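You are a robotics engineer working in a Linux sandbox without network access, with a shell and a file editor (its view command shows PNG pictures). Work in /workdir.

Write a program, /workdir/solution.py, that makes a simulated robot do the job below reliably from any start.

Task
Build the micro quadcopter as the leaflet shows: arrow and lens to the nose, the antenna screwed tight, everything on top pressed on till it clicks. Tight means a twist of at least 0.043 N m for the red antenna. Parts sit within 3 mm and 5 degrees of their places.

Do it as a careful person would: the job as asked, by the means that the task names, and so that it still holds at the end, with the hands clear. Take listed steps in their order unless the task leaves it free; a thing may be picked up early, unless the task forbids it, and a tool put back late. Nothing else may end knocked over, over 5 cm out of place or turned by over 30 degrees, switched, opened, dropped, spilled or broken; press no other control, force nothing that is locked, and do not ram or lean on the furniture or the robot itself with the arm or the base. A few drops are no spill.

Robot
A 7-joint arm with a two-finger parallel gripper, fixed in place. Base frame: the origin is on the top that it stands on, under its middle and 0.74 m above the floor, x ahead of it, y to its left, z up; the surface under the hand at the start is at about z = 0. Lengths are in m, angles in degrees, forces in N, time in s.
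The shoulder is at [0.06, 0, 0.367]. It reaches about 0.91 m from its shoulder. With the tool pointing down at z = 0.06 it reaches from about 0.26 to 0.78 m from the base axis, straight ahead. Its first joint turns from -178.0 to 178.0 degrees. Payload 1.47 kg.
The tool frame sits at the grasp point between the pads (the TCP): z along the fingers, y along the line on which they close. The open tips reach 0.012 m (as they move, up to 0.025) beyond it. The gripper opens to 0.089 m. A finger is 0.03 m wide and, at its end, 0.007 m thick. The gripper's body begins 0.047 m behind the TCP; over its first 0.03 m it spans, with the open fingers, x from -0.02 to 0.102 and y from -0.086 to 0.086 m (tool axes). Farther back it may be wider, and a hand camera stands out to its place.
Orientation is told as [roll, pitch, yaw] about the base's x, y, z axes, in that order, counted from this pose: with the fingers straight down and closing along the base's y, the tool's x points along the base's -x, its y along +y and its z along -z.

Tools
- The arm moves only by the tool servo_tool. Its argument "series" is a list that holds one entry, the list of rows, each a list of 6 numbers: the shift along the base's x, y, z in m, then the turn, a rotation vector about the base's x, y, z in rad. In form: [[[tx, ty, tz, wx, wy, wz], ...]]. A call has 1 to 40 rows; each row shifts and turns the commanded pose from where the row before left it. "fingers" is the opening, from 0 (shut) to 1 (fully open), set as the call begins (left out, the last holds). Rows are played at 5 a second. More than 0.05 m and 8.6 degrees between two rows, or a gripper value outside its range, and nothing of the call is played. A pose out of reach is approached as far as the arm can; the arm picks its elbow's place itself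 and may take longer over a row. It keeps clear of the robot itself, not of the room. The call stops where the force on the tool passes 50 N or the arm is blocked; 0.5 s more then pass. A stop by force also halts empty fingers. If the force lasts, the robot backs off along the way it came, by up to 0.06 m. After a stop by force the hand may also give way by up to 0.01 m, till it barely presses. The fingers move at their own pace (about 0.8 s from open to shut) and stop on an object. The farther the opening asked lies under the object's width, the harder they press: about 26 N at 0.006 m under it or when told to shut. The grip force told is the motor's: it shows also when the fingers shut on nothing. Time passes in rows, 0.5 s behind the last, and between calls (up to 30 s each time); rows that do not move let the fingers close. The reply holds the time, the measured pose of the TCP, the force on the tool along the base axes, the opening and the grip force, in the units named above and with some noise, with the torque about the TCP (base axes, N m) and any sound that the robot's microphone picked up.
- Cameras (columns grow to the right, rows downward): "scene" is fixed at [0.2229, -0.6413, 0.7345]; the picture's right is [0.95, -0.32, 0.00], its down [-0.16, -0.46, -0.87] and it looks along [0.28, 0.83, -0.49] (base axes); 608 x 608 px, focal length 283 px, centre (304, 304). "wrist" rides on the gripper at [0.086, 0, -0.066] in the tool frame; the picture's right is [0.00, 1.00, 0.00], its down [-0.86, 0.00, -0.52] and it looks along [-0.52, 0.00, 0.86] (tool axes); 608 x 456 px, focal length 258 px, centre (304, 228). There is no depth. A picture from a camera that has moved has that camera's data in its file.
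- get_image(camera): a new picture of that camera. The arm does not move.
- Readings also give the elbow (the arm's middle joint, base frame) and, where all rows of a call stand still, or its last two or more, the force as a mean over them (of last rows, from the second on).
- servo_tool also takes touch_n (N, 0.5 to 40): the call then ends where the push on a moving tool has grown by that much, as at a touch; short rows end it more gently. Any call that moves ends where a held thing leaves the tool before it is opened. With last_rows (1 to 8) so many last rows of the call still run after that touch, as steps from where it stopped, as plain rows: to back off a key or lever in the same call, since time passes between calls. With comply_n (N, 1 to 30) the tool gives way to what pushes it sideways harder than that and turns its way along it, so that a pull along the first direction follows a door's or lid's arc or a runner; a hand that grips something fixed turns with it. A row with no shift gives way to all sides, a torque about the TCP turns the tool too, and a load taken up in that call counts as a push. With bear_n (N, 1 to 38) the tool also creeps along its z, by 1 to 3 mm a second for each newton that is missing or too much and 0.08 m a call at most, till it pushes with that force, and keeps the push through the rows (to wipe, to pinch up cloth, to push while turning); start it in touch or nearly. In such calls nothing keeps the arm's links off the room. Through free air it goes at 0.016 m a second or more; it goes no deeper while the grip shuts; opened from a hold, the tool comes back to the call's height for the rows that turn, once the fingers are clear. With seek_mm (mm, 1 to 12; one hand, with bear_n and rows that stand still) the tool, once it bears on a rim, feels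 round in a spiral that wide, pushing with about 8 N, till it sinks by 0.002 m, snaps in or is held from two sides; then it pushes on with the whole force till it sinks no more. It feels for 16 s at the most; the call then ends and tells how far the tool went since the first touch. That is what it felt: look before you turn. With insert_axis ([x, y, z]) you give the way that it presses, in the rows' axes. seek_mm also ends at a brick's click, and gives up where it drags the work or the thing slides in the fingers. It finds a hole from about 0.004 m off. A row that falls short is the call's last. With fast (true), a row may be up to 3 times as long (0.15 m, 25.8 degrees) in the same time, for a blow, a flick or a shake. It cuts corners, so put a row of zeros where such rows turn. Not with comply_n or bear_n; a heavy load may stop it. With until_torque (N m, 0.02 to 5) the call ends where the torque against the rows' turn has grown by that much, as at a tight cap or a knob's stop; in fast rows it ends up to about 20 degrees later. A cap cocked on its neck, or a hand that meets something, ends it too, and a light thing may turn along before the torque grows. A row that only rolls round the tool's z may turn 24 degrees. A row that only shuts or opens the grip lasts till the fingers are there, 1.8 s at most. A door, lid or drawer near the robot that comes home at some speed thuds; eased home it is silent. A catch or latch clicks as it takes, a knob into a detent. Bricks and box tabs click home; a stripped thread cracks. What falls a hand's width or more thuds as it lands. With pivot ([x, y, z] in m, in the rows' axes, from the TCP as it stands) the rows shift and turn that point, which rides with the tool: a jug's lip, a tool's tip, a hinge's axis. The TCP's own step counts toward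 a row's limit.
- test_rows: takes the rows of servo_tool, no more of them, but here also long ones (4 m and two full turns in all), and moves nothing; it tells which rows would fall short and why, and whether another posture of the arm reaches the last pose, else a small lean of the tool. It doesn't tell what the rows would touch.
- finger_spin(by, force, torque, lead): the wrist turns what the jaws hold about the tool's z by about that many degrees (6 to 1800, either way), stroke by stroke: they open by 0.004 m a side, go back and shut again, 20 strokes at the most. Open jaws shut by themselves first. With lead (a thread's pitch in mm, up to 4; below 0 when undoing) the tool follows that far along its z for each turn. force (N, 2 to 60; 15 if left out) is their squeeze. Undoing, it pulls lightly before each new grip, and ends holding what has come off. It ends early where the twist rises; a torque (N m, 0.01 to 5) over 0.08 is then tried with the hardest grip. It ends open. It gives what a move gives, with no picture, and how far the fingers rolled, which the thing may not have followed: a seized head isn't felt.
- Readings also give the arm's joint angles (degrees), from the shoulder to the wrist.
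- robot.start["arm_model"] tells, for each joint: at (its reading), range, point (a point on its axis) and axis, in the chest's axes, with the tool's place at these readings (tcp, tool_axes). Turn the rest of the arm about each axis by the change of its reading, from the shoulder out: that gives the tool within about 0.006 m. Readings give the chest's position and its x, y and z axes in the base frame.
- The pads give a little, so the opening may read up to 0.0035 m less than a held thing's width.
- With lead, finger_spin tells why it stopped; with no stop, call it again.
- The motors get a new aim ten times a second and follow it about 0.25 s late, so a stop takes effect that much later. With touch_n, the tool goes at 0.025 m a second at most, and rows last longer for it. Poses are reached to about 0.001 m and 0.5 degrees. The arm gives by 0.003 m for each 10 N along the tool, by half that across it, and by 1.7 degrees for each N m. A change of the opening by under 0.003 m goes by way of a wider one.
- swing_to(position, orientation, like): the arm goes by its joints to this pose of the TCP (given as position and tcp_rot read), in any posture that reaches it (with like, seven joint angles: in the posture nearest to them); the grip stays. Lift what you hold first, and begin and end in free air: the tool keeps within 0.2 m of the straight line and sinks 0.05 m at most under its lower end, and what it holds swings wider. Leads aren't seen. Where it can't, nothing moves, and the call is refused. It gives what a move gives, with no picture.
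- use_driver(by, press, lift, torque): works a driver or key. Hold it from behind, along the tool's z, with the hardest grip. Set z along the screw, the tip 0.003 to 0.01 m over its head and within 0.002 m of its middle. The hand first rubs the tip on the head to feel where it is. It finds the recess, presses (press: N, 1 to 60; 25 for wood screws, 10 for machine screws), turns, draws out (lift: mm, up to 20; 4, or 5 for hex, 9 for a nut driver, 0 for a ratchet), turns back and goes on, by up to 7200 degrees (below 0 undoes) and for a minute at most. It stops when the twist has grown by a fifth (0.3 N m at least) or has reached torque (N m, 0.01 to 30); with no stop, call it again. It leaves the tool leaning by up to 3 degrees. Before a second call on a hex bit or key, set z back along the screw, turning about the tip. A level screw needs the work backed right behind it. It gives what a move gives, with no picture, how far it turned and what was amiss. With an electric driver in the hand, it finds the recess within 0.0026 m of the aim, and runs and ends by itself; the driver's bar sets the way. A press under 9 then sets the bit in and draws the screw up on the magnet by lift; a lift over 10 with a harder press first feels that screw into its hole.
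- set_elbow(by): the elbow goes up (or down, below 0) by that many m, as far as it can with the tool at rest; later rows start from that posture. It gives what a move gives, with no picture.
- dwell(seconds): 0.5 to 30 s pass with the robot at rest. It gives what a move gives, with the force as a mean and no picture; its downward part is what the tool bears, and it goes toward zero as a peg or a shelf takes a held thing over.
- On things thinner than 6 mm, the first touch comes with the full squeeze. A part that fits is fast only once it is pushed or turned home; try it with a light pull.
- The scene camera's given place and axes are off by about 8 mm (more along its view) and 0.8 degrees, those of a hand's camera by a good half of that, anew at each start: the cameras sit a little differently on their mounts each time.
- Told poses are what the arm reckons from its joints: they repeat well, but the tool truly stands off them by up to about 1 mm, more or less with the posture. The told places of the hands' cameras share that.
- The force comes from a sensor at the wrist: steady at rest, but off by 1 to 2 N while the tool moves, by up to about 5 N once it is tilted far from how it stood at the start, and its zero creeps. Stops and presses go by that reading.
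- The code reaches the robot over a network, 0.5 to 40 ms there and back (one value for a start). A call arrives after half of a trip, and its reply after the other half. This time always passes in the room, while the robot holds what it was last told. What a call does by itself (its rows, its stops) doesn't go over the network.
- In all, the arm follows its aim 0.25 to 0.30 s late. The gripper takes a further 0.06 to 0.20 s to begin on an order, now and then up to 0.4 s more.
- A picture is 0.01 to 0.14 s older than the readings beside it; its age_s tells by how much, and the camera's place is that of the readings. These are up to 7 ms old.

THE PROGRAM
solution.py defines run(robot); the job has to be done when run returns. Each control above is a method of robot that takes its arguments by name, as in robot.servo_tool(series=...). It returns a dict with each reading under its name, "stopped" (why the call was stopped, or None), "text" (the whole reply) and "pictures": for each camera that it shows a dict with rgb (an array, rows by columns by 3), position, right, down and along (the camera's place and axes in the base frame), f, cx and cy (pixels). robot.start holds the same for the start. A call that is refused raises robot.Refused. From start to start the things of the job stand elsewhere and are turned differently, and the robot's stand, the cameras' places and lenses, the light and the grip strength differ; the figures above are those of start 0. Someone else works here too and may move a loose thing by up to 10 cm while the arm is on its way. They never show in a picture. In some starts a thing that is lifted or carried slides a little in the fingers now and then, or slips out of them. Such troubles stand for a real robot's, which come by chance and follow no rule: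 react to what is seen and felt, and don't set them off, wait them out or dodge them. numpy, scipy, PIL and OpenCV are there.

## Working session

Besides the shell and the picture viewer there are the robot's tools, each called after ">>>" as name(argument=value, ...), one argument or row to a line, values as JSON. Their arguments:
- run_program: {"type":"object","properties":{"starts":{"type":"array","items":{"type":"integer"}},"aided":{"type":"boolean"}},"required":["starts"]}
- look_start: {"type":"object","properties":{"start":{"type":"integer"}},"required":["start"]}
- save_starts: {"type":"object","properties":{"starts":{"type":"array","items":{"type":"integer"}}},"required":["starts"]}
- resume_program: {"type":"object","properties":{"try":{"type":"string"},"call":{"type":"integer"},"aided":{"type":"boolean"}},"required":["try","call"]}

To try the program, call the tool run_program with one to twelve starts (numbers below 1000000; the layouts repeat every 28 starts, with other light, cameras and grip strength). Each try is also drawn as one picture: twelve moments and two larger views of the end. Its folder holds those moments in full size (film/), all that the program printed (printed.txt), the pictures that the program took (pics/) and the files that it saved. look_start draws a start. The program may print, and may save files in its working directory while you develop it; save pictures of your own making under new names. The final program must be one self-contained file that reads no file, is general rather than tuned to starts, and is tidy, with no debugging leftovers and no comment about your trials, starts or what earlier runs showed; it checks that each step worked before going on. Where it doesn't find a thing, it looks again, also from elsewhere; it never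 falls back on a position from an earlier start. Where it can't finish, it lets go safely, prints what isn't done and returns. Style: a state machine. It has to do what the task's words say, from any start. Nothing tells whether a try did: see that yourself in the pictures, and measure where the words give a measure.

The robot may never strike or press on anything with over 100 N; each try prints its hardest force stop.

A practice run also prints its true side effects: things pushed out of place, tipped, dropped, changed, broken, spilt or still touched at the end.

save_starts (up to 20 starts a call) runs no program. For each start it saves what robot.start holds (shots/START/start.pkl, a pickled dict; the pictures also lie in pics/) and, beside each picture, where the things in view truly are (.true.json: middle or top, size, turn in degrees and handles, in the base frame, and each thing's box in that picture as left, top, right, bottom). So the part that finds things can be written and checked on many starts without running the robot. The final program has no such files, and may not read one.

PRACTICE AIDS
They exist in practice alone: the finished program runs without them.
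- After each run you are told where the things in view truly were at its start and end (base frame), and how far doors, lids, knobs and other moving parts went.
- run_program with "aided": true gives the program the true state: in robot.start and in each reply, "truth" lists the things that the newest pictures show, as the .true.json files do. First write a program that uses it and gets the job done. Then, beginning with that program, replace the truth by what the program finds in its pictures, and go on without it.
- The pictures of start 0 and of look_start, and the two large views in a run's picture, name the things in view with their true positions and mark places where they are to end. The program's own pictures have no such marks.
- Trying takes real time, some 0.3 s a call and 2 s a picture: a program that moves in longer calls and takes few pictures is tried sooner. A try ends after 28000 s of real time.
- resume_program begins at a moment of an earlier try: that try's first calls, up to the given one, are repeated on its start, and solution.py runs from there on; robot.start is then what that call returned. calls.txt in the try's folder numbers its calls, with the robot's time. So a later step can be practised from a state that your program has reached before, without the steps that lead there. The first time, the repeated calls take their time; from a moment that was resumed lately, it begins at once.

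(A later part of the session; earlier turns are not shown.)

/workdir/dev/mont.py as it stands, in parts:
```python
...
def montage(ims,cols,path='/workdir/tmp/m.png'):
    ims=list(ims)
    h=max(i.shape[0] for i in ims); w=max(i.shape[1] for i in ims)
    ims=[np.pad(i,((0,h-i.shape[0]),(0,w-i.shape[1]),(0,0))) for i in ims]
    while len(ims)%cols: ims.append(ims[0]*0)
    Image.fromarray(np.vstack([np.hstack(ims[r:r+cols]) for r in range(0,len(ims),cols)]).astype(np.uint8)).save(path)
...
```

```bash
cd /workdir; cat dev/geo.py; cat dev/shapes.py
```

```text
import numpy as np, cv2
from scipy.spatial import ConvexHull
from scipy.spatial.transform import Rotation as Rot
def pose(R=np.eye(3),t=(0,0,0)):
    T=np.eye(4); T[:3,:3]=R; T[:3,3]=t; return T
def inv(T): return pose(T[:3,:3].T,-T[:3,:3].T@T[:3,3])
def app(T,P): return np.asarray(P)@T[:3,:3].T+T[:3,3]
def turn(ax,a): return pose(Rot.from_euler(ax,a,degrees=True).as_matrix())
def unit(v): v=np.asarray(v,float); return v/np.maximum(np.linalg.norm(v,axis=-1,keepdims=True),1e-12)
def tw(x): return pose(Rot.from_rotvec(x[3:]).as_matrix(),x[:3])
def prism(xy,z0,z1): return np.array([(x,y,z) for z in (z0,z1) for x,y in xy],float)
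def box(x0,x1,y0,y1,z0,z1): return prism([(x0,y0),(x1,y0),(x1,y1),(x0,y1)],z0,z1)
def rrect(x0,x1,y0,y1,r):
    return [(cx+r*np.cos(a),cy+r*np.sin(a)) for cx,cy,a0 in ((x1-r,y1-r,0),(x0+r,y1-r,90),(x0+r,y0+r,180),(x1-r,y0+r,270)) for a in np.radians(a0+np.array([0,30,60,90]))]
def rbox(hx,hy,z0,z1,b):
    return np.vstack([box(-hx+b*i,hx-b*i,-hy+b*j,hy-b*j,z0+b*k,z1-b*k) for i,j,k in ((0,1,1),(1,0,1),(1,1,0))])
def lathe(prof,x=0,y=0,n=20):
    a=np.arange(n)*2*np.pi/n; k=2/(1+np.cos(np.pi/n))
    return np.vstack([np.c_[x+k*r*np.cos(a),y+k*r*np.sin(a),a*0+z] for r,z in prof])
def cyl(r,z0,z1,x=0,y=0,n=20): return lathe([(r,z0),(r,z1)],x,y,n)
def tube(r0,r1,z0,z1,n):
    k=2/(1+np.cos(np.pi/n))
    return [prism([(k*r*np.cos(a),k*r*np.sin(a)) for r in (r0,r1) for a in (i*2*np.pi/n,(i+1)*2*np.pi/n)],z0,z1) for i in range(n)]
class Model:
    def __init__(s,solids,gap=1.0):
        s.labels=np.array([l for l,_ in solids]+['none']); s.V=np.vstack([v for _,v in solids])/1000
        PL=[];st=[];E=[];off=0
        for k,(l,v) in enumerate(solids):
            h=ConvexHull(v); eq=h.equations
            _,ix=np.unique(eq.round(5),axis=0,return_index=True); st.append(sum(map(len,PL))); PL.append(eq[ix]*[1,1,1,.001])
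            for i,(tri,nb) in enumerate(zip(h.simplices,h.neighbors)):
                for c,j in enumerate(nb):
                    if j>i and eq[i,:3]@eq[j,:3]<0.9999:
                        a,b=np.delete(tri,c); L=np.linalg.norm(v[a]-v[b])
                        if L<0.5: continue
                        n=max(1,round(L/gap))
                        for u in (np.arange(n)+.5)/n: E.append((a+off,b+off,u,k,*eq[i,:3],*eq[j,:3]))
            off+=len(v)
        E=np.array(E); s.planes=np.vstack(PL); s.st=np.array(st)
        s.a=E[:,0].astype(int); s.b=E[:,1].astype(int); s.u=E[:,2:3]; s.own=E[:,3].astype(int); s.n1=E[:,4:7]; s.n2=E[:,7:]
        s.P=s.V[s.a]*(1-s.u)+s.V[s.b]*s.u; s.T=unit(s.V[s.b]-s.V[s.a])
    def cast(s,eye,D):
        den=D@s.planes[:,:3].T; num=-(s.planes[:,:3]@eye+s.planes[:,3])
        t=num/np.where(abs(den)<1e-12,1e-12,den)
        tin=np.maximum.reduceat(np.where(den<0,t,-1),s.st,axis=1); tout=np.minimum.reduceat(np.where(den<0,1e9,t),s.st,axis=1)
        tin=np.where((tin<tout)&(tin>0),tin,np.inf); k=tin.argmin(1); d=tin.min(1)
        return np.where(np.isfinite(d),k,-1),d
    def edges(s,eye,f,crease=False):
        d=s.P-eye; a=(s.n1*d).sum(1)<0; b=(s.n2*d).sum(1)<0
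        i=np.nonzero(a!=b)[0]
        n=unit(np.cross(s.T[i],d[i])); n*=np.sign((n*(s.n1[i]+s.n2[i])).sum(1))[:,None]
        L=np.linalg.norm(d[i],axis=1)[:,None]; e=n*L/f
        k1,d1=s.cast(eye,d[i]-.3*e); k2,_=s.cast(eye,d[i]+.7*e); k3,_=s.cast(eye,d[i]+2*e); k4,_=s.cast(eye,d[i]-1.5*e)
        lab=s.labels[s.own[i]]
        ok=(k1==s.own[i])&(s.labels[k2]!=lab)&(s.labels[k3]==s.labels[k2])&(s.labels[k4]==lab)&(abs((s.T[i]*d[i]/L).sum(1))<0.95)
        out=s.labels[k2][ok]; i=i[ok]; n=n[ok]
        if crease:
            j=np.nonzero(a&b&((s.n1*s.n2).sum(1)<0.3))[0]
            m=unit(np.cross(s.T[j],d[j])); e=m*np.linalg.norm(d[j],axis=1)[:,None]/f
            k1,_=s.cast(eye,d[j]-1.5*e); k2,_=s.cast(eye,d[j]+1.5*e)
            ok=(k1==s.own[j])&(k2==s.own[j]); i=np.r_[i,j[ok]]; n=np.r_[n,m[ok]]; out=np.r_[out,s.labels[k2][ok]]
        return i,n,out
R0=np.diag([-1.,1,-1])
CAMR=Rot.from_euler('xyz',[-31.145,-0.01,89.95],degrees=True).as_matrix()
class View:
    def __init__(s,pic,reading=None):
        s.rgb=np.ascontiguousarray(pic['rgb']); s.img=s.rgb.astype(np.float32); s.f=pic['f']; s.c=np.array([pic['cx'],pic['cy']])
        s.told=pose(Rot.from_matrix(np.array([pic['right'],pic['down'],pic['along']]).T).as_matrix(),pic['position']); s.T=s.told.copy()
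        if reading is not None:
            s.tool=pose(Rot.from_euler('xyz',reading['tcp_rot'],degrees=True).as_matrix()@R0,reading['position']); s.w=reading['grip_width']
            s.tool[:3,:3]=s.told[:3,:3]@CAMR.T; s.told[:3,3]=app(s.tool,[.0863,0,-.0661]); s.T=s.told.copy()
    def proj(s,X,T=None):
        T=s.T if T is None else T
        C=(X-T[:3,3])@T[:3,:3]; return s.c+s.f*C[...,:2]/C[...,2:]
    def sample(s,uv,img=None):
        uv=(uv-.5).astype(np.float32)
        return cv2.remap(s.img if img is None else img,uv[...,0],uv[...,1],cv2.INTER_CUBIC,borderMode=cv2.BORDER_REPLICATE)
def match(v,M,T,reach,crease=False,block=None):
    eye=app(inv(T),v.T[:3,3]); i,n,out=M.edges(eye,v.f,crease)
    X=app(T,M.P[i]); uv=v.proj(X); tg=unit(v.proj(app(T,M.P[i]+1e-4*M.T[i]))-uv); m=tg[:,::-1]*[1,-1]
    m*=np.sign((m*(v.proj(app(T,M.P[i]+1e-4*n))-uv)).sum(1))[:,None]
    ok=((uv>reach+2)&(uv<2*v.c-reach-2)).all(1)&((X-v.T[:3,3])@v.T[:3,2]>0.02)
    for B,TB in (block or []):
        e=app(inv(TB),v.T[:3,3]); ok&=B.cast(e,app(inv(TB),X)-e)[1]>1
    i,uv,m,tg=i[ok],uv[ok],m[ok],tg[ok]
    if not len(i): return i,uv,m,np.zeros(0)
    ts=np.arange(-reach-1,reach+1.01,.25)
    pr=sum(v.sample(uv[:,None]+ts[None,:,None]*m[:,None]+o*tg[:,None]) for o in (-1,0,1))/3
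    g=np.linalg.norm(pr[:,6:]-pr[:,:-6],axis=2); tt=ts[3:-3]
    k=(g*np.exp(-.5*(tt/reach)**2)).argmax(1); r=np.arange(len(i))
    for _ in range(3):
        k=np.clip(k,1,len(tt)-2); k=k+np.stack([g[r,k-1],g[r,k],g[r,k+1]]).argmax(0)-1
    ok=(k>0)&(k<len(tt)-1); k=np.clip(k,1,len(tt)-2)
    a,b,c=g[r,k-1],g[r,k],g[r,k+1]; t=tt[k]+.25*np.clip((a-c)/(2*(a-2*b+c)-1e-6),-1,1)
    ok&=b>10
    return i[ok],(uv+t[:,None]*m)[ok],m[ok],np.minimum(b[ok]/40,1)
def overlay(v,M,T,out=600,size=None,gamma=.7,crease=True):
    eye=app(inv(T),v.T[:3,3]); i,n,_=M.edges(eye,v.f*3,crease); uv=v.proj(app(T,M.P[i]))
    c=(uv.min(0)+uv.max(0))/2; w=size or (uv.max(0)-uv.min(0)).max()*1.25; s=out/w
    A=np.array([[s,0,out/2-s*(c[0]-.5)],[0,s,out/2-s*(c[1]-.5)]])
    im=cv2.warpAffine(v.rgb,A,(out,out),flags=cv2.INTER_CUBIC); im=(255*(im/255.)**gamma).astype(np.uint8)
    for p in (uv-c)*s+out/2: cv2.circle(im,(int(round(p[0])),int(round(p[1]))),1,(255,0,255),-1)
    return im[::-1,::-1]
from geo import *
def sym(v): return [v,v*[-1,1,1]]
def frame(mx=48,my=40,rp=9.5,rm=6.9,zp=10,tp=2.5,zg=18,zm=26,bx=17.5,by=29,tx=11.5,ty=55,ny=55,cx=11.3,cy=-43.5,cw=1.6,cz=15,aw=3.5,ax=8.5,ay=11.5,sy=45,sr=2.7,sz=20,hr=4.3,hz=14.5,rs=1.5,zs=32,py=25,pr=2.2,pz=23,qx=12.75,qr=1.1,qz=20):
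    S=[('black',prism(rrect(-bx,bx,-by,by,5),zp-tp,zp)),('black',prism(rrect(-tx,tx,-ny,ty,4),zp-tp,zp))]
    for i in (-1,1):
        for j in (-1,1):
            x,y=i*mx,j*my; a=np.array([i*ax,j*ay]); b=np.array([x,y]); n=unit(b-a)[::-1]*[1,-1]*aw
            S+=[('black',prism([a+n,a-n,b-n,b+n],zp-tp,zp)),('black',cyl(rp,zp-tp,zp,x,y)),('black',cyl(rm,0,zg,x,y)),('gold',cyl(rm,zg,zm,x,y)),('steel',cyl(rs,zm,zs,x,y,8)),('steel',cyl(qr,zp,qz,i*qx,j*qx,8))]
        S+=[('red',box(i*cx,i*(cx-cw),cy-cx,cy+cx,zp,cz)),('red',box(-cx,cx,cy+i*cx,cy+i*(cx-cw),zp,cz)),('steel',cyl(pr,zp,pz,0,i*py,8))]
    S+=[('gold',cyl(sr,hz,sz,0,sy,12)),('gold',app(pose(turn('z',30)[:3,:3],(0,sy,0)),cyl(hr,zp,hz,0,0,6)))]
    return S
def fc(h=16,z0=3,z1=4.6,g=12.75,gr=3.2,gz=7.4,c=7.5,cz=13.2,tb=5.5,ty=5.5,ta=6.5,k0=10,k1=14.5,ky=4,kz=7.6):
    S=[('green',prism(rrect(-h,h,-h,h,3),z0,z1)),('black',box(-c,c,-c,c,z1,cz)),('white',prism([(-tb,ty),(tb,ty),(0,-ta)],cz,cz+.2))]
    S+=[('blue',cyl(gr,0,gz,i*g,j*g,12)) for i in (-1,1) for j in (-1,1)]
    return S+[('white',v) for v in sym(box(k0,k1,-ky,ky,z1,kz))]
def cam(h=9.5,z=19,b=.8,r=6,l=17.5):
    return [('blue',rbox(h,h,0,z,b)),('black',cyl(r,-h,-l)[:,[0,2,1]]+[0,0,z/2])]
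def cover(hx=19.5,hy=20,z0=18,z1=19.5,tx=10,ty=31.5,s0=18,sy=19,sz=2,r=4.2,py=25,r0=8.8,r1=10.3,ry=19,rz=26,e0=29.5,e1=31,ex=5.5,ez=24):
    S=[box(-hx,hx,-hy,hy,z0,z1),box(-tx,tx,-ty,ty,z0,z1)]+sym(box(s0,hx,-sy,sy,sz,z0))+sym(box(r0,r1,-ry,ry,z1,rz))
    for j in (-1,1): S+=[cyl(r,0,z0,0,j*py,12),box(-ex,ex,j*e0,j*e1,z1,ez)]
    return [('yellow',v) for v in S]
def battery(hx=8.5,hy=29,z=19,b=1.2,lx=6.2,l0=-25,l1=14):
    return [('purple',rbox(hx,hy,0,z,b)),('black',box(-lx,lx,l0,l1,z,z+.1))]
def antenna(r=9,z0=41,z1=59,b=1.2,sr=1.5,nr=4.6,nz=7,cr=3.3,cz=10):
    return [('red',lathe([(r-b,z0),(r,z0+b),(r,z1-b),(r-b,z1)])),('black',cyl(sr,cz,z0,n=8)),('gold',cyl(nr,0,nz,n=12)),('gold',cyl(cr,nz,cz,n=12))]
def prop(r=6,z=13,z1=11,r1=4,bc=14.5,bl=10,bw=4.7,bz=3.5,pitch=18):
    a=np.arange(16)*np.pi/8; b=app(pose(turn('x',pitch)[:3,:3],(bc,0,bz)),prism(np.c_[bl*np.cos(a),bw*np.sin(a)],-.3,.3))
    return [('prop',lathe([(r,0),(r,z1),(r1,z)])),('prop',b),('prop',b*[-1,-1,1])]
def duct(r1=28.8,r0=26.6,z=22,h0=7.2,h1=9.7,hz=3.5,sw=1.2,sz=2):
    S=tube(r0,r1,0,z,32)+tube(h0,h1,0,hz,16)+[app(turn('z',a),box(-sw,sw,h1-.5,r0+.5,0,sz)) for a in (0,120,240)]
    return [('grey',v) for v in S]
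```

```bash
cd /workdir; cat solution.py; cat dev/fitmodel.py; cat dev/mont.py; ls tmp shots/0 shots/0/* runs/007_start0 | head -120
```

```text
import numpy as np, pickle, time
from scipy.spatial.transform import Rotation as Rot
R0=np.diag([-1.,1,-1])
def rot_of(r): return Rot.from_euler('xyz',r['tcp_rot'],degrees=True).as_matrix()@R0
def rpy_of(R): return Rot.from_matrix(R@R0).as_euler('xyz',degrees=True)
def Rz(a): return Rot.from_euler('z',a,degrees=True).as_matrix()
def Ry(a): return Rot.from_euler('y',a,degrees=True).as_matrix()
def Rx(a): return Rot.from_euler('x',a,degrees=True).as_matrix()
CAM_P=np.array([0.086,0,-0.066]); CAM_R=np.array([[0,1,0],[-0.856,0,-0.517],[-0.517,0,0.856]]).T
class Arm:
    def __init__(s,robot):
        s.robot=robot; s.last=robot.start; s.p=np.array(s.last['position']); s.R=rot_of(s.last); s.log=[]
    def note(s,r,tag=''):
        s.last=r; s.p=np.array(r['position']); s.R=rot_of(r)
        return r
    def rows(s,p,R,step=0.045,ang=8):
        d=np.array(p)-s.p; w=Rot.from_matrix(R@s.R.T).as_rotvec()
        n=max(1,int(np.ceil(max(np.linalg.norm(d)/step,np.degrees(np.linalg.norm(w))/ang))))
        return [list(np.r_[d,w]/n)]*n
    def go(s,p,R=None,step=0.045,ang=8,**k):
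        R=s.R if R is None else R
        rows=s.rows(p,R,step,ang)
        while rows:
            r=s.note(s.robot.servo_tool(series=[rows[:40]],**k)); rows=rows[40:]
            if r['stopped']: print('stopped',r['stopped']); break
        return r
    def look(s,tag='',cam='wrist'):
        r=s.robot.get_image(camera=cam)
        s.log.append((tag,r)); return r
    def save(s,name='log.pkl'):
        pickle.dump(s.log,open(name,'wb'))
def cam_pose(eye,along,down):
    a=np.array(along,float); a/=np.linalg.norm(a); d=np.array(down,float); d-=a*(a@d); d/=np.linalg.norm(d)
    Rc=np.array([np.cross(d,a),d,a]).T
    R=Rc@CAM_R.T
    u,_,v=np.linalg.svd(R); R=u@v
    return np.array(eye)-R@CAM_P,R
class Kin:
    def __init__(s,start):
        m=start['arm_model']; c=np.array(start['chest position']); A=np.array(start['chest axes']).T
        s.at=np.array(m['at']); s.range=np.array(m['range'])
        s.pt=np.array(m['point'])@A.T+c; s.ax=np.array(m['axis'])@A.T; s.ax/=np.linalg.norm(s.ax,axis=1)[:,None]
        s.p=A@m['tcp']+c; s.R=Rot.from_matrix(A@np.array(m['tool_axes']).T).as_matrix()
    def fk(s,q):
        R=np.eye(3); t=np.zeros(3); P=[];A=[]
        E=Rot.from_rotvec(s.ax*np.radians(np.array(q)-s.at)[:,None]).as_matrix()
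        for i in range(7):
            P.append(R@s.pt[i]+t); A.append(R@s.ax[i])
            t=t+R@(s.pt[i]-E[i]@s.pt[i]); R=R@E[i]
        return R@s.p+t,R@s.R,np.array(P),np.array(A)
    def ik(s,p,R):
        az=np.degrees(np.arctan2(p[1],p[0]-0.06)); yaw=np.degrees(np.arctan2(-R[1,0],-R[0,0]))
        q=np.array([az,10,0,100,0,70,(az-yaw)%360-180.])
        for it in range(60):
            pp,RR,P,A=s.fk(q)
            e=np.r_[p-pp,0.3*Rot.from_matrix(R@RR.T).as_rotvec()]
            if np.linalg.norm(e)<1e-5: break
            J=np.vstack([np.cross(A,pp-P).T,0.3*A.T]); J[:,2]=0
            d=J.T@np.linalg.solve(J@J.T+1e-4*np.eye(6),e); d=np.degrees(d); d*=min(1,20/abs(d).max()); q+=d
        q[6]=(q[6]+180)%360-180
        return q,np.linalg.norm(e)<1e-3 and (q>s.range[:,0]).all() and (q<s.range[:,1]).all()
def tip_z(w): return 0.012+np.sqrt(0.055**2-(w/2-0.009)**2)-0.042039
def grid(x,y,z,s=0.008):
    return np.stack(np.meshgrid(*[np.linspace(a,b,max(2,int(np.ceil((b-a)/s))+1)) for a,b in (x,y,z)]),-1).reshape(-1,3)
def hand_pts(w):
    t=tip_z(w); P=[]
    for sg in (-1,1):
        P.append(grid((-.015,.015),(w/2,w/2+.01),(t-.04,t))*[1,sg,1])
        P.append(grid((-.015,.015),(w/2,w/2+.04),(t-.07,t-.04))*[1,sg,1])
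    P.append(grid((-.02,.102),(-.04,.04),(-.08,-.047)))
    P.append(grid((-.045,.11),(-.06,.06),(-.16,-.08),0.02))
    return np.vstack(P)
def truth_clear(p,R,w,things):
    P=hand_pts(w)@R.T+p; d=P[:,2].min()-0.018
    for t in things:
        if 'board' in t['name']: continue
        Q=(P-t['centre'])@Rz(t['yaw'])
        if 'leaflet' in t['name']:
            d=min(d,np.maximum(np.maximum(abs(Q[:,0])-.21,(-Q[:,1]-.0965+.364*P[:,2])*.94),P[:,2]-.265).min())
        else:
            e=abs(Q)-np.array(t['size'])/2
            if t['tilt']>1: e=(np.linalg.norm(Q,axis=1)-np.linalg.norm(t['size'])/2)[:,None]
            d=min(d,e.max(1).min())
    d=min(d,(abs(P-[0,0,0.05])-[0.2,0.2,0.05]).max(1).min())
    return d
def split(R):
    z=R[:,2]; ax=np.cross([0,0,-1.],z); n=np.linalg.norm(ax)
    tv=ax/n*np.arctan2(n,-z[2]) if n>1e-9 else np.zeros(3)
    M=Rot.from_rotvec(-tv).as_matrix()@R@R0
    return tv,np.degrees(np.arctan2(M[1,0],M[0,0]))
def azim(p): return np.degrees(np.arctan2(p[1],p[0]-.06))
def rows2(s,p,R,step=0.045,ang=8):
    t0,y0=split(s.R); t1,y1=split(R)
    y0=azim(s.p)+(y0-azim(s.p))%360; y1=azim(p)+(y1-azim(p))%360
    d=np.array(p)-s.p
    n=max(1,int(np.ceil(max(np.linalg.norm(d)/step,(abs(y1-y0)+np.degrees(np.linalg.norm(t1-t0)))/ang))))
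    Rs=[Rot.from_rotvec(t0+(t1-t0)*u).as_matrix()@Rz(y0+(y1-y0)*u)@R0 for u in np.linspace(0,1,n+1)]
    return [list(np.r_[d/n,Rot.from_matrix(b@a.T).as_rotvec()]) for a,b in zip(Rs,Rs[1:])]
Arm.rows=rows2
def run(robot):
    a=Arm(robot); T=robot.start['truth']; F=np.array([.375,.28,.026])
    st={'p':a.p.copy(),'R':a.R.copy()}
    def go(p,R=None,step=.045,**k):
        R=st['R'] if R is None else R
        a.p,a.R=st['p'],st['R']
        r=a.go(p,R,step=step,**k)
        st['p'],st['R']=(a.p.copy(),R) if r['stopped'] else (np.array(p,float),R)
        return r
    def rel(d,**k):
        r=a.note(robot.servo_tool(series=[[list(d)+[0,0,0]]],**k)); st['p']=st['p']+d; return r
    def fing(w):
        r=a.note(robot.servo_tool(series=[[[0]*6]],fingers=max(0,min(1,w/0.0889)))); return r
    def extra(r): return {k:v for k,v in r.items() if k not in('text','clock','position','tcp_rot','force','moment','grip_width','finger_force','joint angles','elbow',"joints allow a turn about the tool's z of",'chest position','chest axes','truth','pictures') and v}
    def shot(tag): a.log.append((tag,a.last,robot.get_image(camera='wrist'))); return a.log[-1][2]
    def get(name,k=0): return [x for x in T if x['name']==name][k]
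    jobs=[('green flight controller',0,(-.2,-.5),.033,1.5,(0,0,11),-90,-90,9.6),
          ('blue camera',0,(0.5,4.5),.019,7,(0,-45.8,11),-90,-90,4.7),
          ('yellow cover',0,(.1,-.5),.0386,6,(0,0,11),-90,-90,13),
          ('slim purple battery',0,(-.3,.15),.017,8.5,(0,0,30),90,-90,6),
          ('red antenna',0,(0,0),.018,43,(0,47,16.5),-90,-90,6),
          ('white duct',2,(.5,.15),.058,8,(50,-42,11),0,180,21),
          ('white duct',3,(0,0),.058,8,(-50,42,11),0,180,21),
          ('green propeller',1,(0,0),.012,4,(50,-42,25),0,180,7)]
    go([0.3,0.3,0.38])
    for name,k,off,w,tip,seat,gy,py,lead in jobs:
        t=get(name,k); print('==',name)
        c=np.array([*t['centre'][:2],t['foot_top_z'][0]])+Rz(t['yaw'])@[off[0]/1000,off[1]/1000,0]
        R=Rz(t['yaw']+gy)@R0
        if name=='red antenna': R=Rz(150)@R0
        dz=np.array([0,0,tip/1000+tip_z(w)])
        go(np.r_[c[:2],.16],R,fingers=(w+.016)/.0889); go(c+dz+[0,0,.03]); shot(name+' pre')
        r=go(c+dz,step=.01); print('at',((a.p-c-dz)*1000).round(1),r['force'],extra(r))
        r=fing(0); print('grip',r['grip_width'],r['finger_force'],r['force'],extra(r)); 
        go(np.r_[c[:2],.16]); s=F+np.array(seat)/1000+dz
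        go(np.r_[s[:2],.16],Rz(py)@R0); go(s+[0,0,lead/1000+.012]); shot(name+' hover')
        r=go(s+[0,0,lead/1000+.002],step=.005); f0=np.array(r['force'])
        for i in range(40):
            dd=.001 if (a.p-s)[2]<.005 or i<4 else .002
            r=rel(np.array([0,0,-dd])); f=np.array(r['force'])-f0
            print(((a.p-s)*1000).round(1),'cmd',round((st['p']-s)[2]*1000,1),f.round(1),r['moment'],r['grip_width'],extra(r))
            if f[2]>(22 if name!='red antenna' else 5) or (a.p-s)[2]<-.005: break
        shot(name+' in')
        if name=='red antenna':
            for j in range(3):
                r=a.note(robot.finger_spin(by=720,torque=0.055,lead=0.7,force=15)); print(r['text'],((a.p-s)*1000).round(1))
            st['p'],st['R']=a.p.copy(),a.R.copy()
        else:
            for i in range(7):
                r=rel(np.array([0,0,.0015])); f=np.array(r['force'])-f0
                print(' pull',((a.p-s)*1000).round(1),f.round(1),extra(r))
                if f[2]<-3: break
        fing(w+.008); go(np.r_[a.p[:2],.12]); r=shot(name+' after')
        print([x for x in r['truth'] if x['name'] in(name,'carbon frame')])
    a.save()
import inspect,pickle,sys
from shapes import *
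from mont import montage
from scipy.optimize import least_squares
np.set_printoptions(precision=2,suppress=True,linewidth=150)
def tipz(w): return 12+np.sqrt(55**2-(w/2-9)**2)-42.039
def handm(w):
    w*=1000; t=tipz(w)
    S=[np.vstack([box(-17,17,w/2-1.5,w/2+9,t-1,t+2),box(-17,17,w/2-1.5,w/2+15,t-45,t-44)])*[1,s,1] for s in (-1,1)]
    return Model([('black',v) for v in S])
def fit(fn,views,T,mount,free=None,fitmount=False,reaches=(6,4,3,2,2,1.5),crease=False,par=None,flat=True,sig=(.0004,.002),fixed=(),blocks=()):
    P={k:p.default for k,p in inspect.signature(fn).parameters.items()}; P.update(par or {})
    free=[k for k in P if k not in fixed] if free is None else free; P0=dict(P)
    dv=np.zeros((len(views),6)); xp=np.zeros(6); xm=mount.copy(); T0=T
    for it,reach in enumerate(reaches):
        M=Model(fn(**P)); T=T0@tw(xp)
        for v,d in zip(views,dv): v.T=v.told@tw(xm)@tw(d)
        ms=[match(v,M,T,reach,crease,[(handm(v.w),v.tool)]+list(blocks)) for v in views]
        fr=free if it>=2 else []
        dV=[]
        for k in fr:
            V=np.vstack([v for _,v in fn(**{**P,k:P[k]+.01})])/1000; dV.append((V-M.V)/.01)
        dV=np.array(dV).reshape(len(fr),len(M.V),3)
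        def res(x):
            V=M.V+np.tensordot(x[12+dv.size:],dV,1); r=[]
            for v,(i,uv,m,w),d in zip(views,ms,x[12:12+dv.size].reshape(-1,6)):
                X=app(T0@tw(x[:6]),V[M.a[i]]*(1-M.u[i])+V[M.b[i]]*M.u[i])
                e=((v.proj(X,v.told@tw(x[6:12])@tw(d))-uv)*m).sum(1); c=reach/4
                r.append(w*c*np.sign(e)*np.sqrt(np.log1p((e/c)**2))/.5); r.append(d/np.repeat(sig,3))
            r.append((x[6:12]-mount)/(np.repeat([.005,.01],3) if fitmount else 1e-6))
            r.append(x[:6]/([.01,.01,.0002,.0005,.0005,.2] if flat else [.01]*3+[.3]*3))
            r.append((x[12+dv.size:]+[P[k]-P0[k] for k in fr])/1.0)
            return np.concatenate(r)
        x=np.r_[xp,xm,dv.ravel(),np.zeros(len(fr))]
        x=least_squares(res,x,x_scale=np.r_[np.ones(12+dv.size)*1e-3,np.ones(len(fr))],max_nfev=8).x
        xp,xm,dv=x[:6],x[6:12],x[12:12+dv.size].reshape(-1,6)
        for k,d in zip(fr,x[12+dv.size:]): P[k]+=d
    for v,d in zip(views,dv): v.T=v.told@tw(xm)@tw(d)
    M=Model(fn(**P)); T=T0@tw(xp)
    e=np.concatenate([((v.proj(app(T,M.P[i]))-uv)*m).sum(1) for v in views for i,uv,m,w in [match(v,M,T,2,crease)]])
    print(fn.__name__,'n',len(e),'mad px',np.median(abs(e)).round(3),'pose',xp[:3]*1000,np.degrees(xp[3:]),'mount',xm[:3]*1000,np.degrees(xm[3:]))
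    print('  views',np.c_[dv[:,:3]*1000,np.degrees(dv[:,3:])].std(0)); print('  ',', '.join(f'{k}={P[k]:.2f}' for k in P))
    return M,T,xm,P
import numpy as np, cv2
from PIL import Image
def montage(ims,cols,path='/workdir/tmp/m.png'):
    ims=list(ims)
    h=max(i.shape[0] for i in ims); w=max(i.shape[1] for i in ims)
    ims=[np.pad(i,((0,h-i.shape[0]),(0,w-i.shape[1]),(0,0))) for i in ims]
    while len(ims)%cols: ims.append(ims[0]*0)
    Image.fromarray(np.vstack([np.hstack(ims[r:r+cols]) for r in range(0,len(ims),cols)]).astype(np.uint8)).save(path)
def proj(pic,X):
    d=np.asarray(X)-pic['position']; z=d@pic['along']
    return np.stack([pic['cx']+pic['f']*(d@pic['right'])/z,pic['cy']+pic['f']*(d@pic['down'])/z],-1)
def crop(im,uv,w,out=450,flip=False,gamma=1):
    s=out/w; M=np.array([[s,0,out/2-s*uv[0]],[0,s,out/2-s*uv[1]]])
    r=cv2.warpAffine(np.ascontiguousarray(im),M,(out,out),flags=cv2.INTER_CUBIC)
    if gamma!=1: r=(255*(r/255.)**gamma).astype(np.uint8)
    return r[::-1,::-1] if flip else r
def ortho(pic,c,size,out=900,yaw=0,gamma=0.6,step=0.01):
    g=(np.arange(out)-out/2)*size/out; X,Y=np.meshgrid(g,-g); a=np.radians(yaw)
    P=np.stack([c[0]+X*np.cos(a)-Y*np.sin(a),c[1]+X*np.sin(a)+Y*np.cos(a),X*0+c[2]],-1)
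    uv=(proj(pic,P)-0.5).astype(np.float32)
    im=cv2.remap(np.ascontiguousarray(pic['rgb']),uv[...,0],uv[...,1],cv2.INTER_CUBIC)
    im=(255*(im/255.)**gamma).astype(np.uint8)
    n=int(size/2/step)
    for i in range(-n,n+1):
        for j in range(-n,n+1):
            cv2.drawMarker(im,(int(out/2+i*step/size*out),int(out/2+j*step/size*out)),(0,255,255) if i and j else (255,0,255),cv2.MARKER_CROSS,7)
    return im
shots/0/start.pkl

runs/007_start0:
calls.txt
film
film.png
log.pkl
pics
printed.txt
solution.py

shots/0:
pics
start.pkl

shots/0/pics:
000_scene.json
000_scene.png
000_scene.true.json
000_wrist.json
000_wrist.png
000_wrist.true.json

tmp:
f1.py
f2.py
f3.py
f4.py
m.png
m2.png
mount0.pkl
reach.py
tab.py
tab2.py
```

View /workdir/start0/pics/000_scene.png

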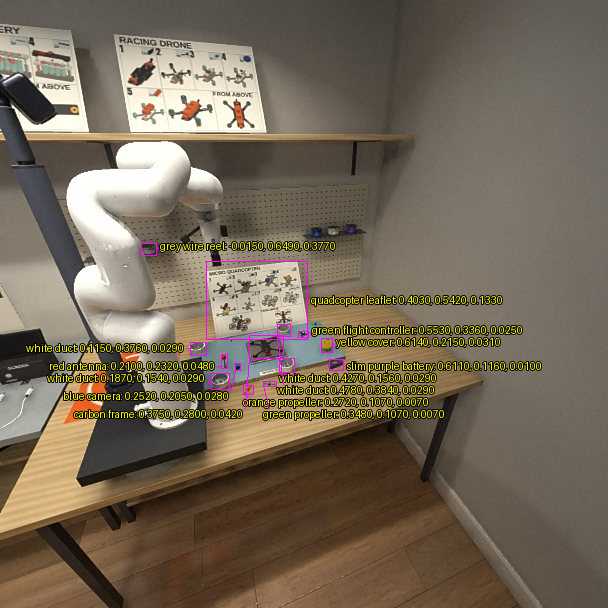

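View /workdir/start0/pics/000_wrist.png

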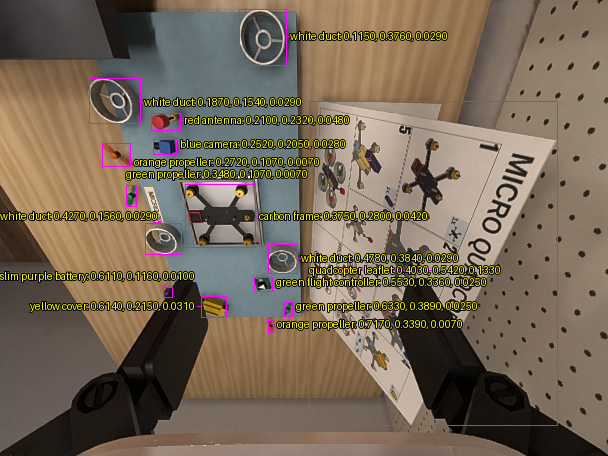

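```bash
cd /workdir; cat > tmp/v7.py <<'E'
import sys,pickle; sys.path.insert(0,'dev')
from mont import *
L=pickle.load(open('runs/007_start0/log.pkl','rb'))
print([l[0] for l in L])
ims=[l[2]['pictures']['wrist']['rgb'][::-1,::-1] for l in L if 'hover' in l[0]]
montage(ims[:6],3)
ims=[l[2]['pictures']['wrist']['rgb'][::-1,::-1] for l in L if 'pre' in l[0]]
montage(ims[:8],3,'/workdir/tmp/m2.png')
E
python tmp/v7.py; cat tmp/tab2.py; cat tmp/reach.py
```

```text
['green flight controller pre', 'green flight controller hover', 'green flight controller in', 'green flight controller after', 'blue camera pre', 'blue camera hover', 'blue camera in', 'blue camera after', 'yellow cover pre', 'yellow cover hover', 'yellow cover in', 'yellow cover after', 'slim purple battery pre', 'slim purple battery hover', 'slim purple battery in', 'slim purple battery after', 'red antenna pre', 'red antenna hover', 'red antenna in', 'red antenna after', 'white duct pre', 'white duct hover', 'white duct in', 'white duct after', 'white duct pre', 'white duct hover', 'white duct in', 'white duct after', 'green propeller pre', 'green propeller hover', 'green propeller in', 'green propeller after']
import json,pickle,numpy as np
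for i in range(40):
    T={}
    for c in ('wrist','scene'):
        for x in json.load(open(f'shots/{i}/pics/000_{c}.true.json'))['things']:
            T[(x['name'],tuple(x['centre']))]=x
    parts=[x for x in T.values() if any(k in x['name'] for k in('duct','propeller','antenna','camera','cover','battery','controller'))]
    print(i,len(parts),'maxr %.2f'%max(np.hypot(*x['centre'][:2]) for x in parts),'minr %.2f'%min(np.hypot(*x['centre'][:2]) for x in parts),[(x['name'].split()[-1],x['tilt'],x['centre']) for x in parts if x['tilt']>1])
import json,pickle,numpy as np,sys
sys.path.insert(0,'dev')
from base import *
for i in range(28):
    T={}
    for j in (i,i+28):
      if j<40:
        for c in ('wrist','scene'):
            for x in json.load(open(f'shots/{j}/pics/000_{c}.true.json'))['things']:
                T[(x['name'],tuple(np.round(x['centre'],2)))]=x
    parts=[x for x in T.values() if any(k in x['name'] for k in('duct','propeller','antenna','camera','cover','battery','controller'))]
    out=[]
    for x in parts:
        c=np.array(x['centre']); r=np.hypot(c[0]-.06,c[1]); z=x['foot_top_z'][0]+0.027
        for th in range(0,70,1):
            t=np.radians(th); h=r-.247*np.sin(t)-.076*np.cos(t); v=z+.247*np.cos(t)-.076*np.sin(t)-.367
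            if np.hypot(h,v)<0.643: break
        if th>0: out.append((x['name'].split()[-1][:4],round(r,3),th,'rel',round((x['yaw']-azim(c)+90)%180-90),'tilt',x['tilt']))
        if max(abs(c[0]),abs(c[1]))<0.22: out.append(('NEAR',x['name'].split()[-1][:4],x['centre']))
    print(i,*[' '.join(map(str,o))+' |' for o in out])
```

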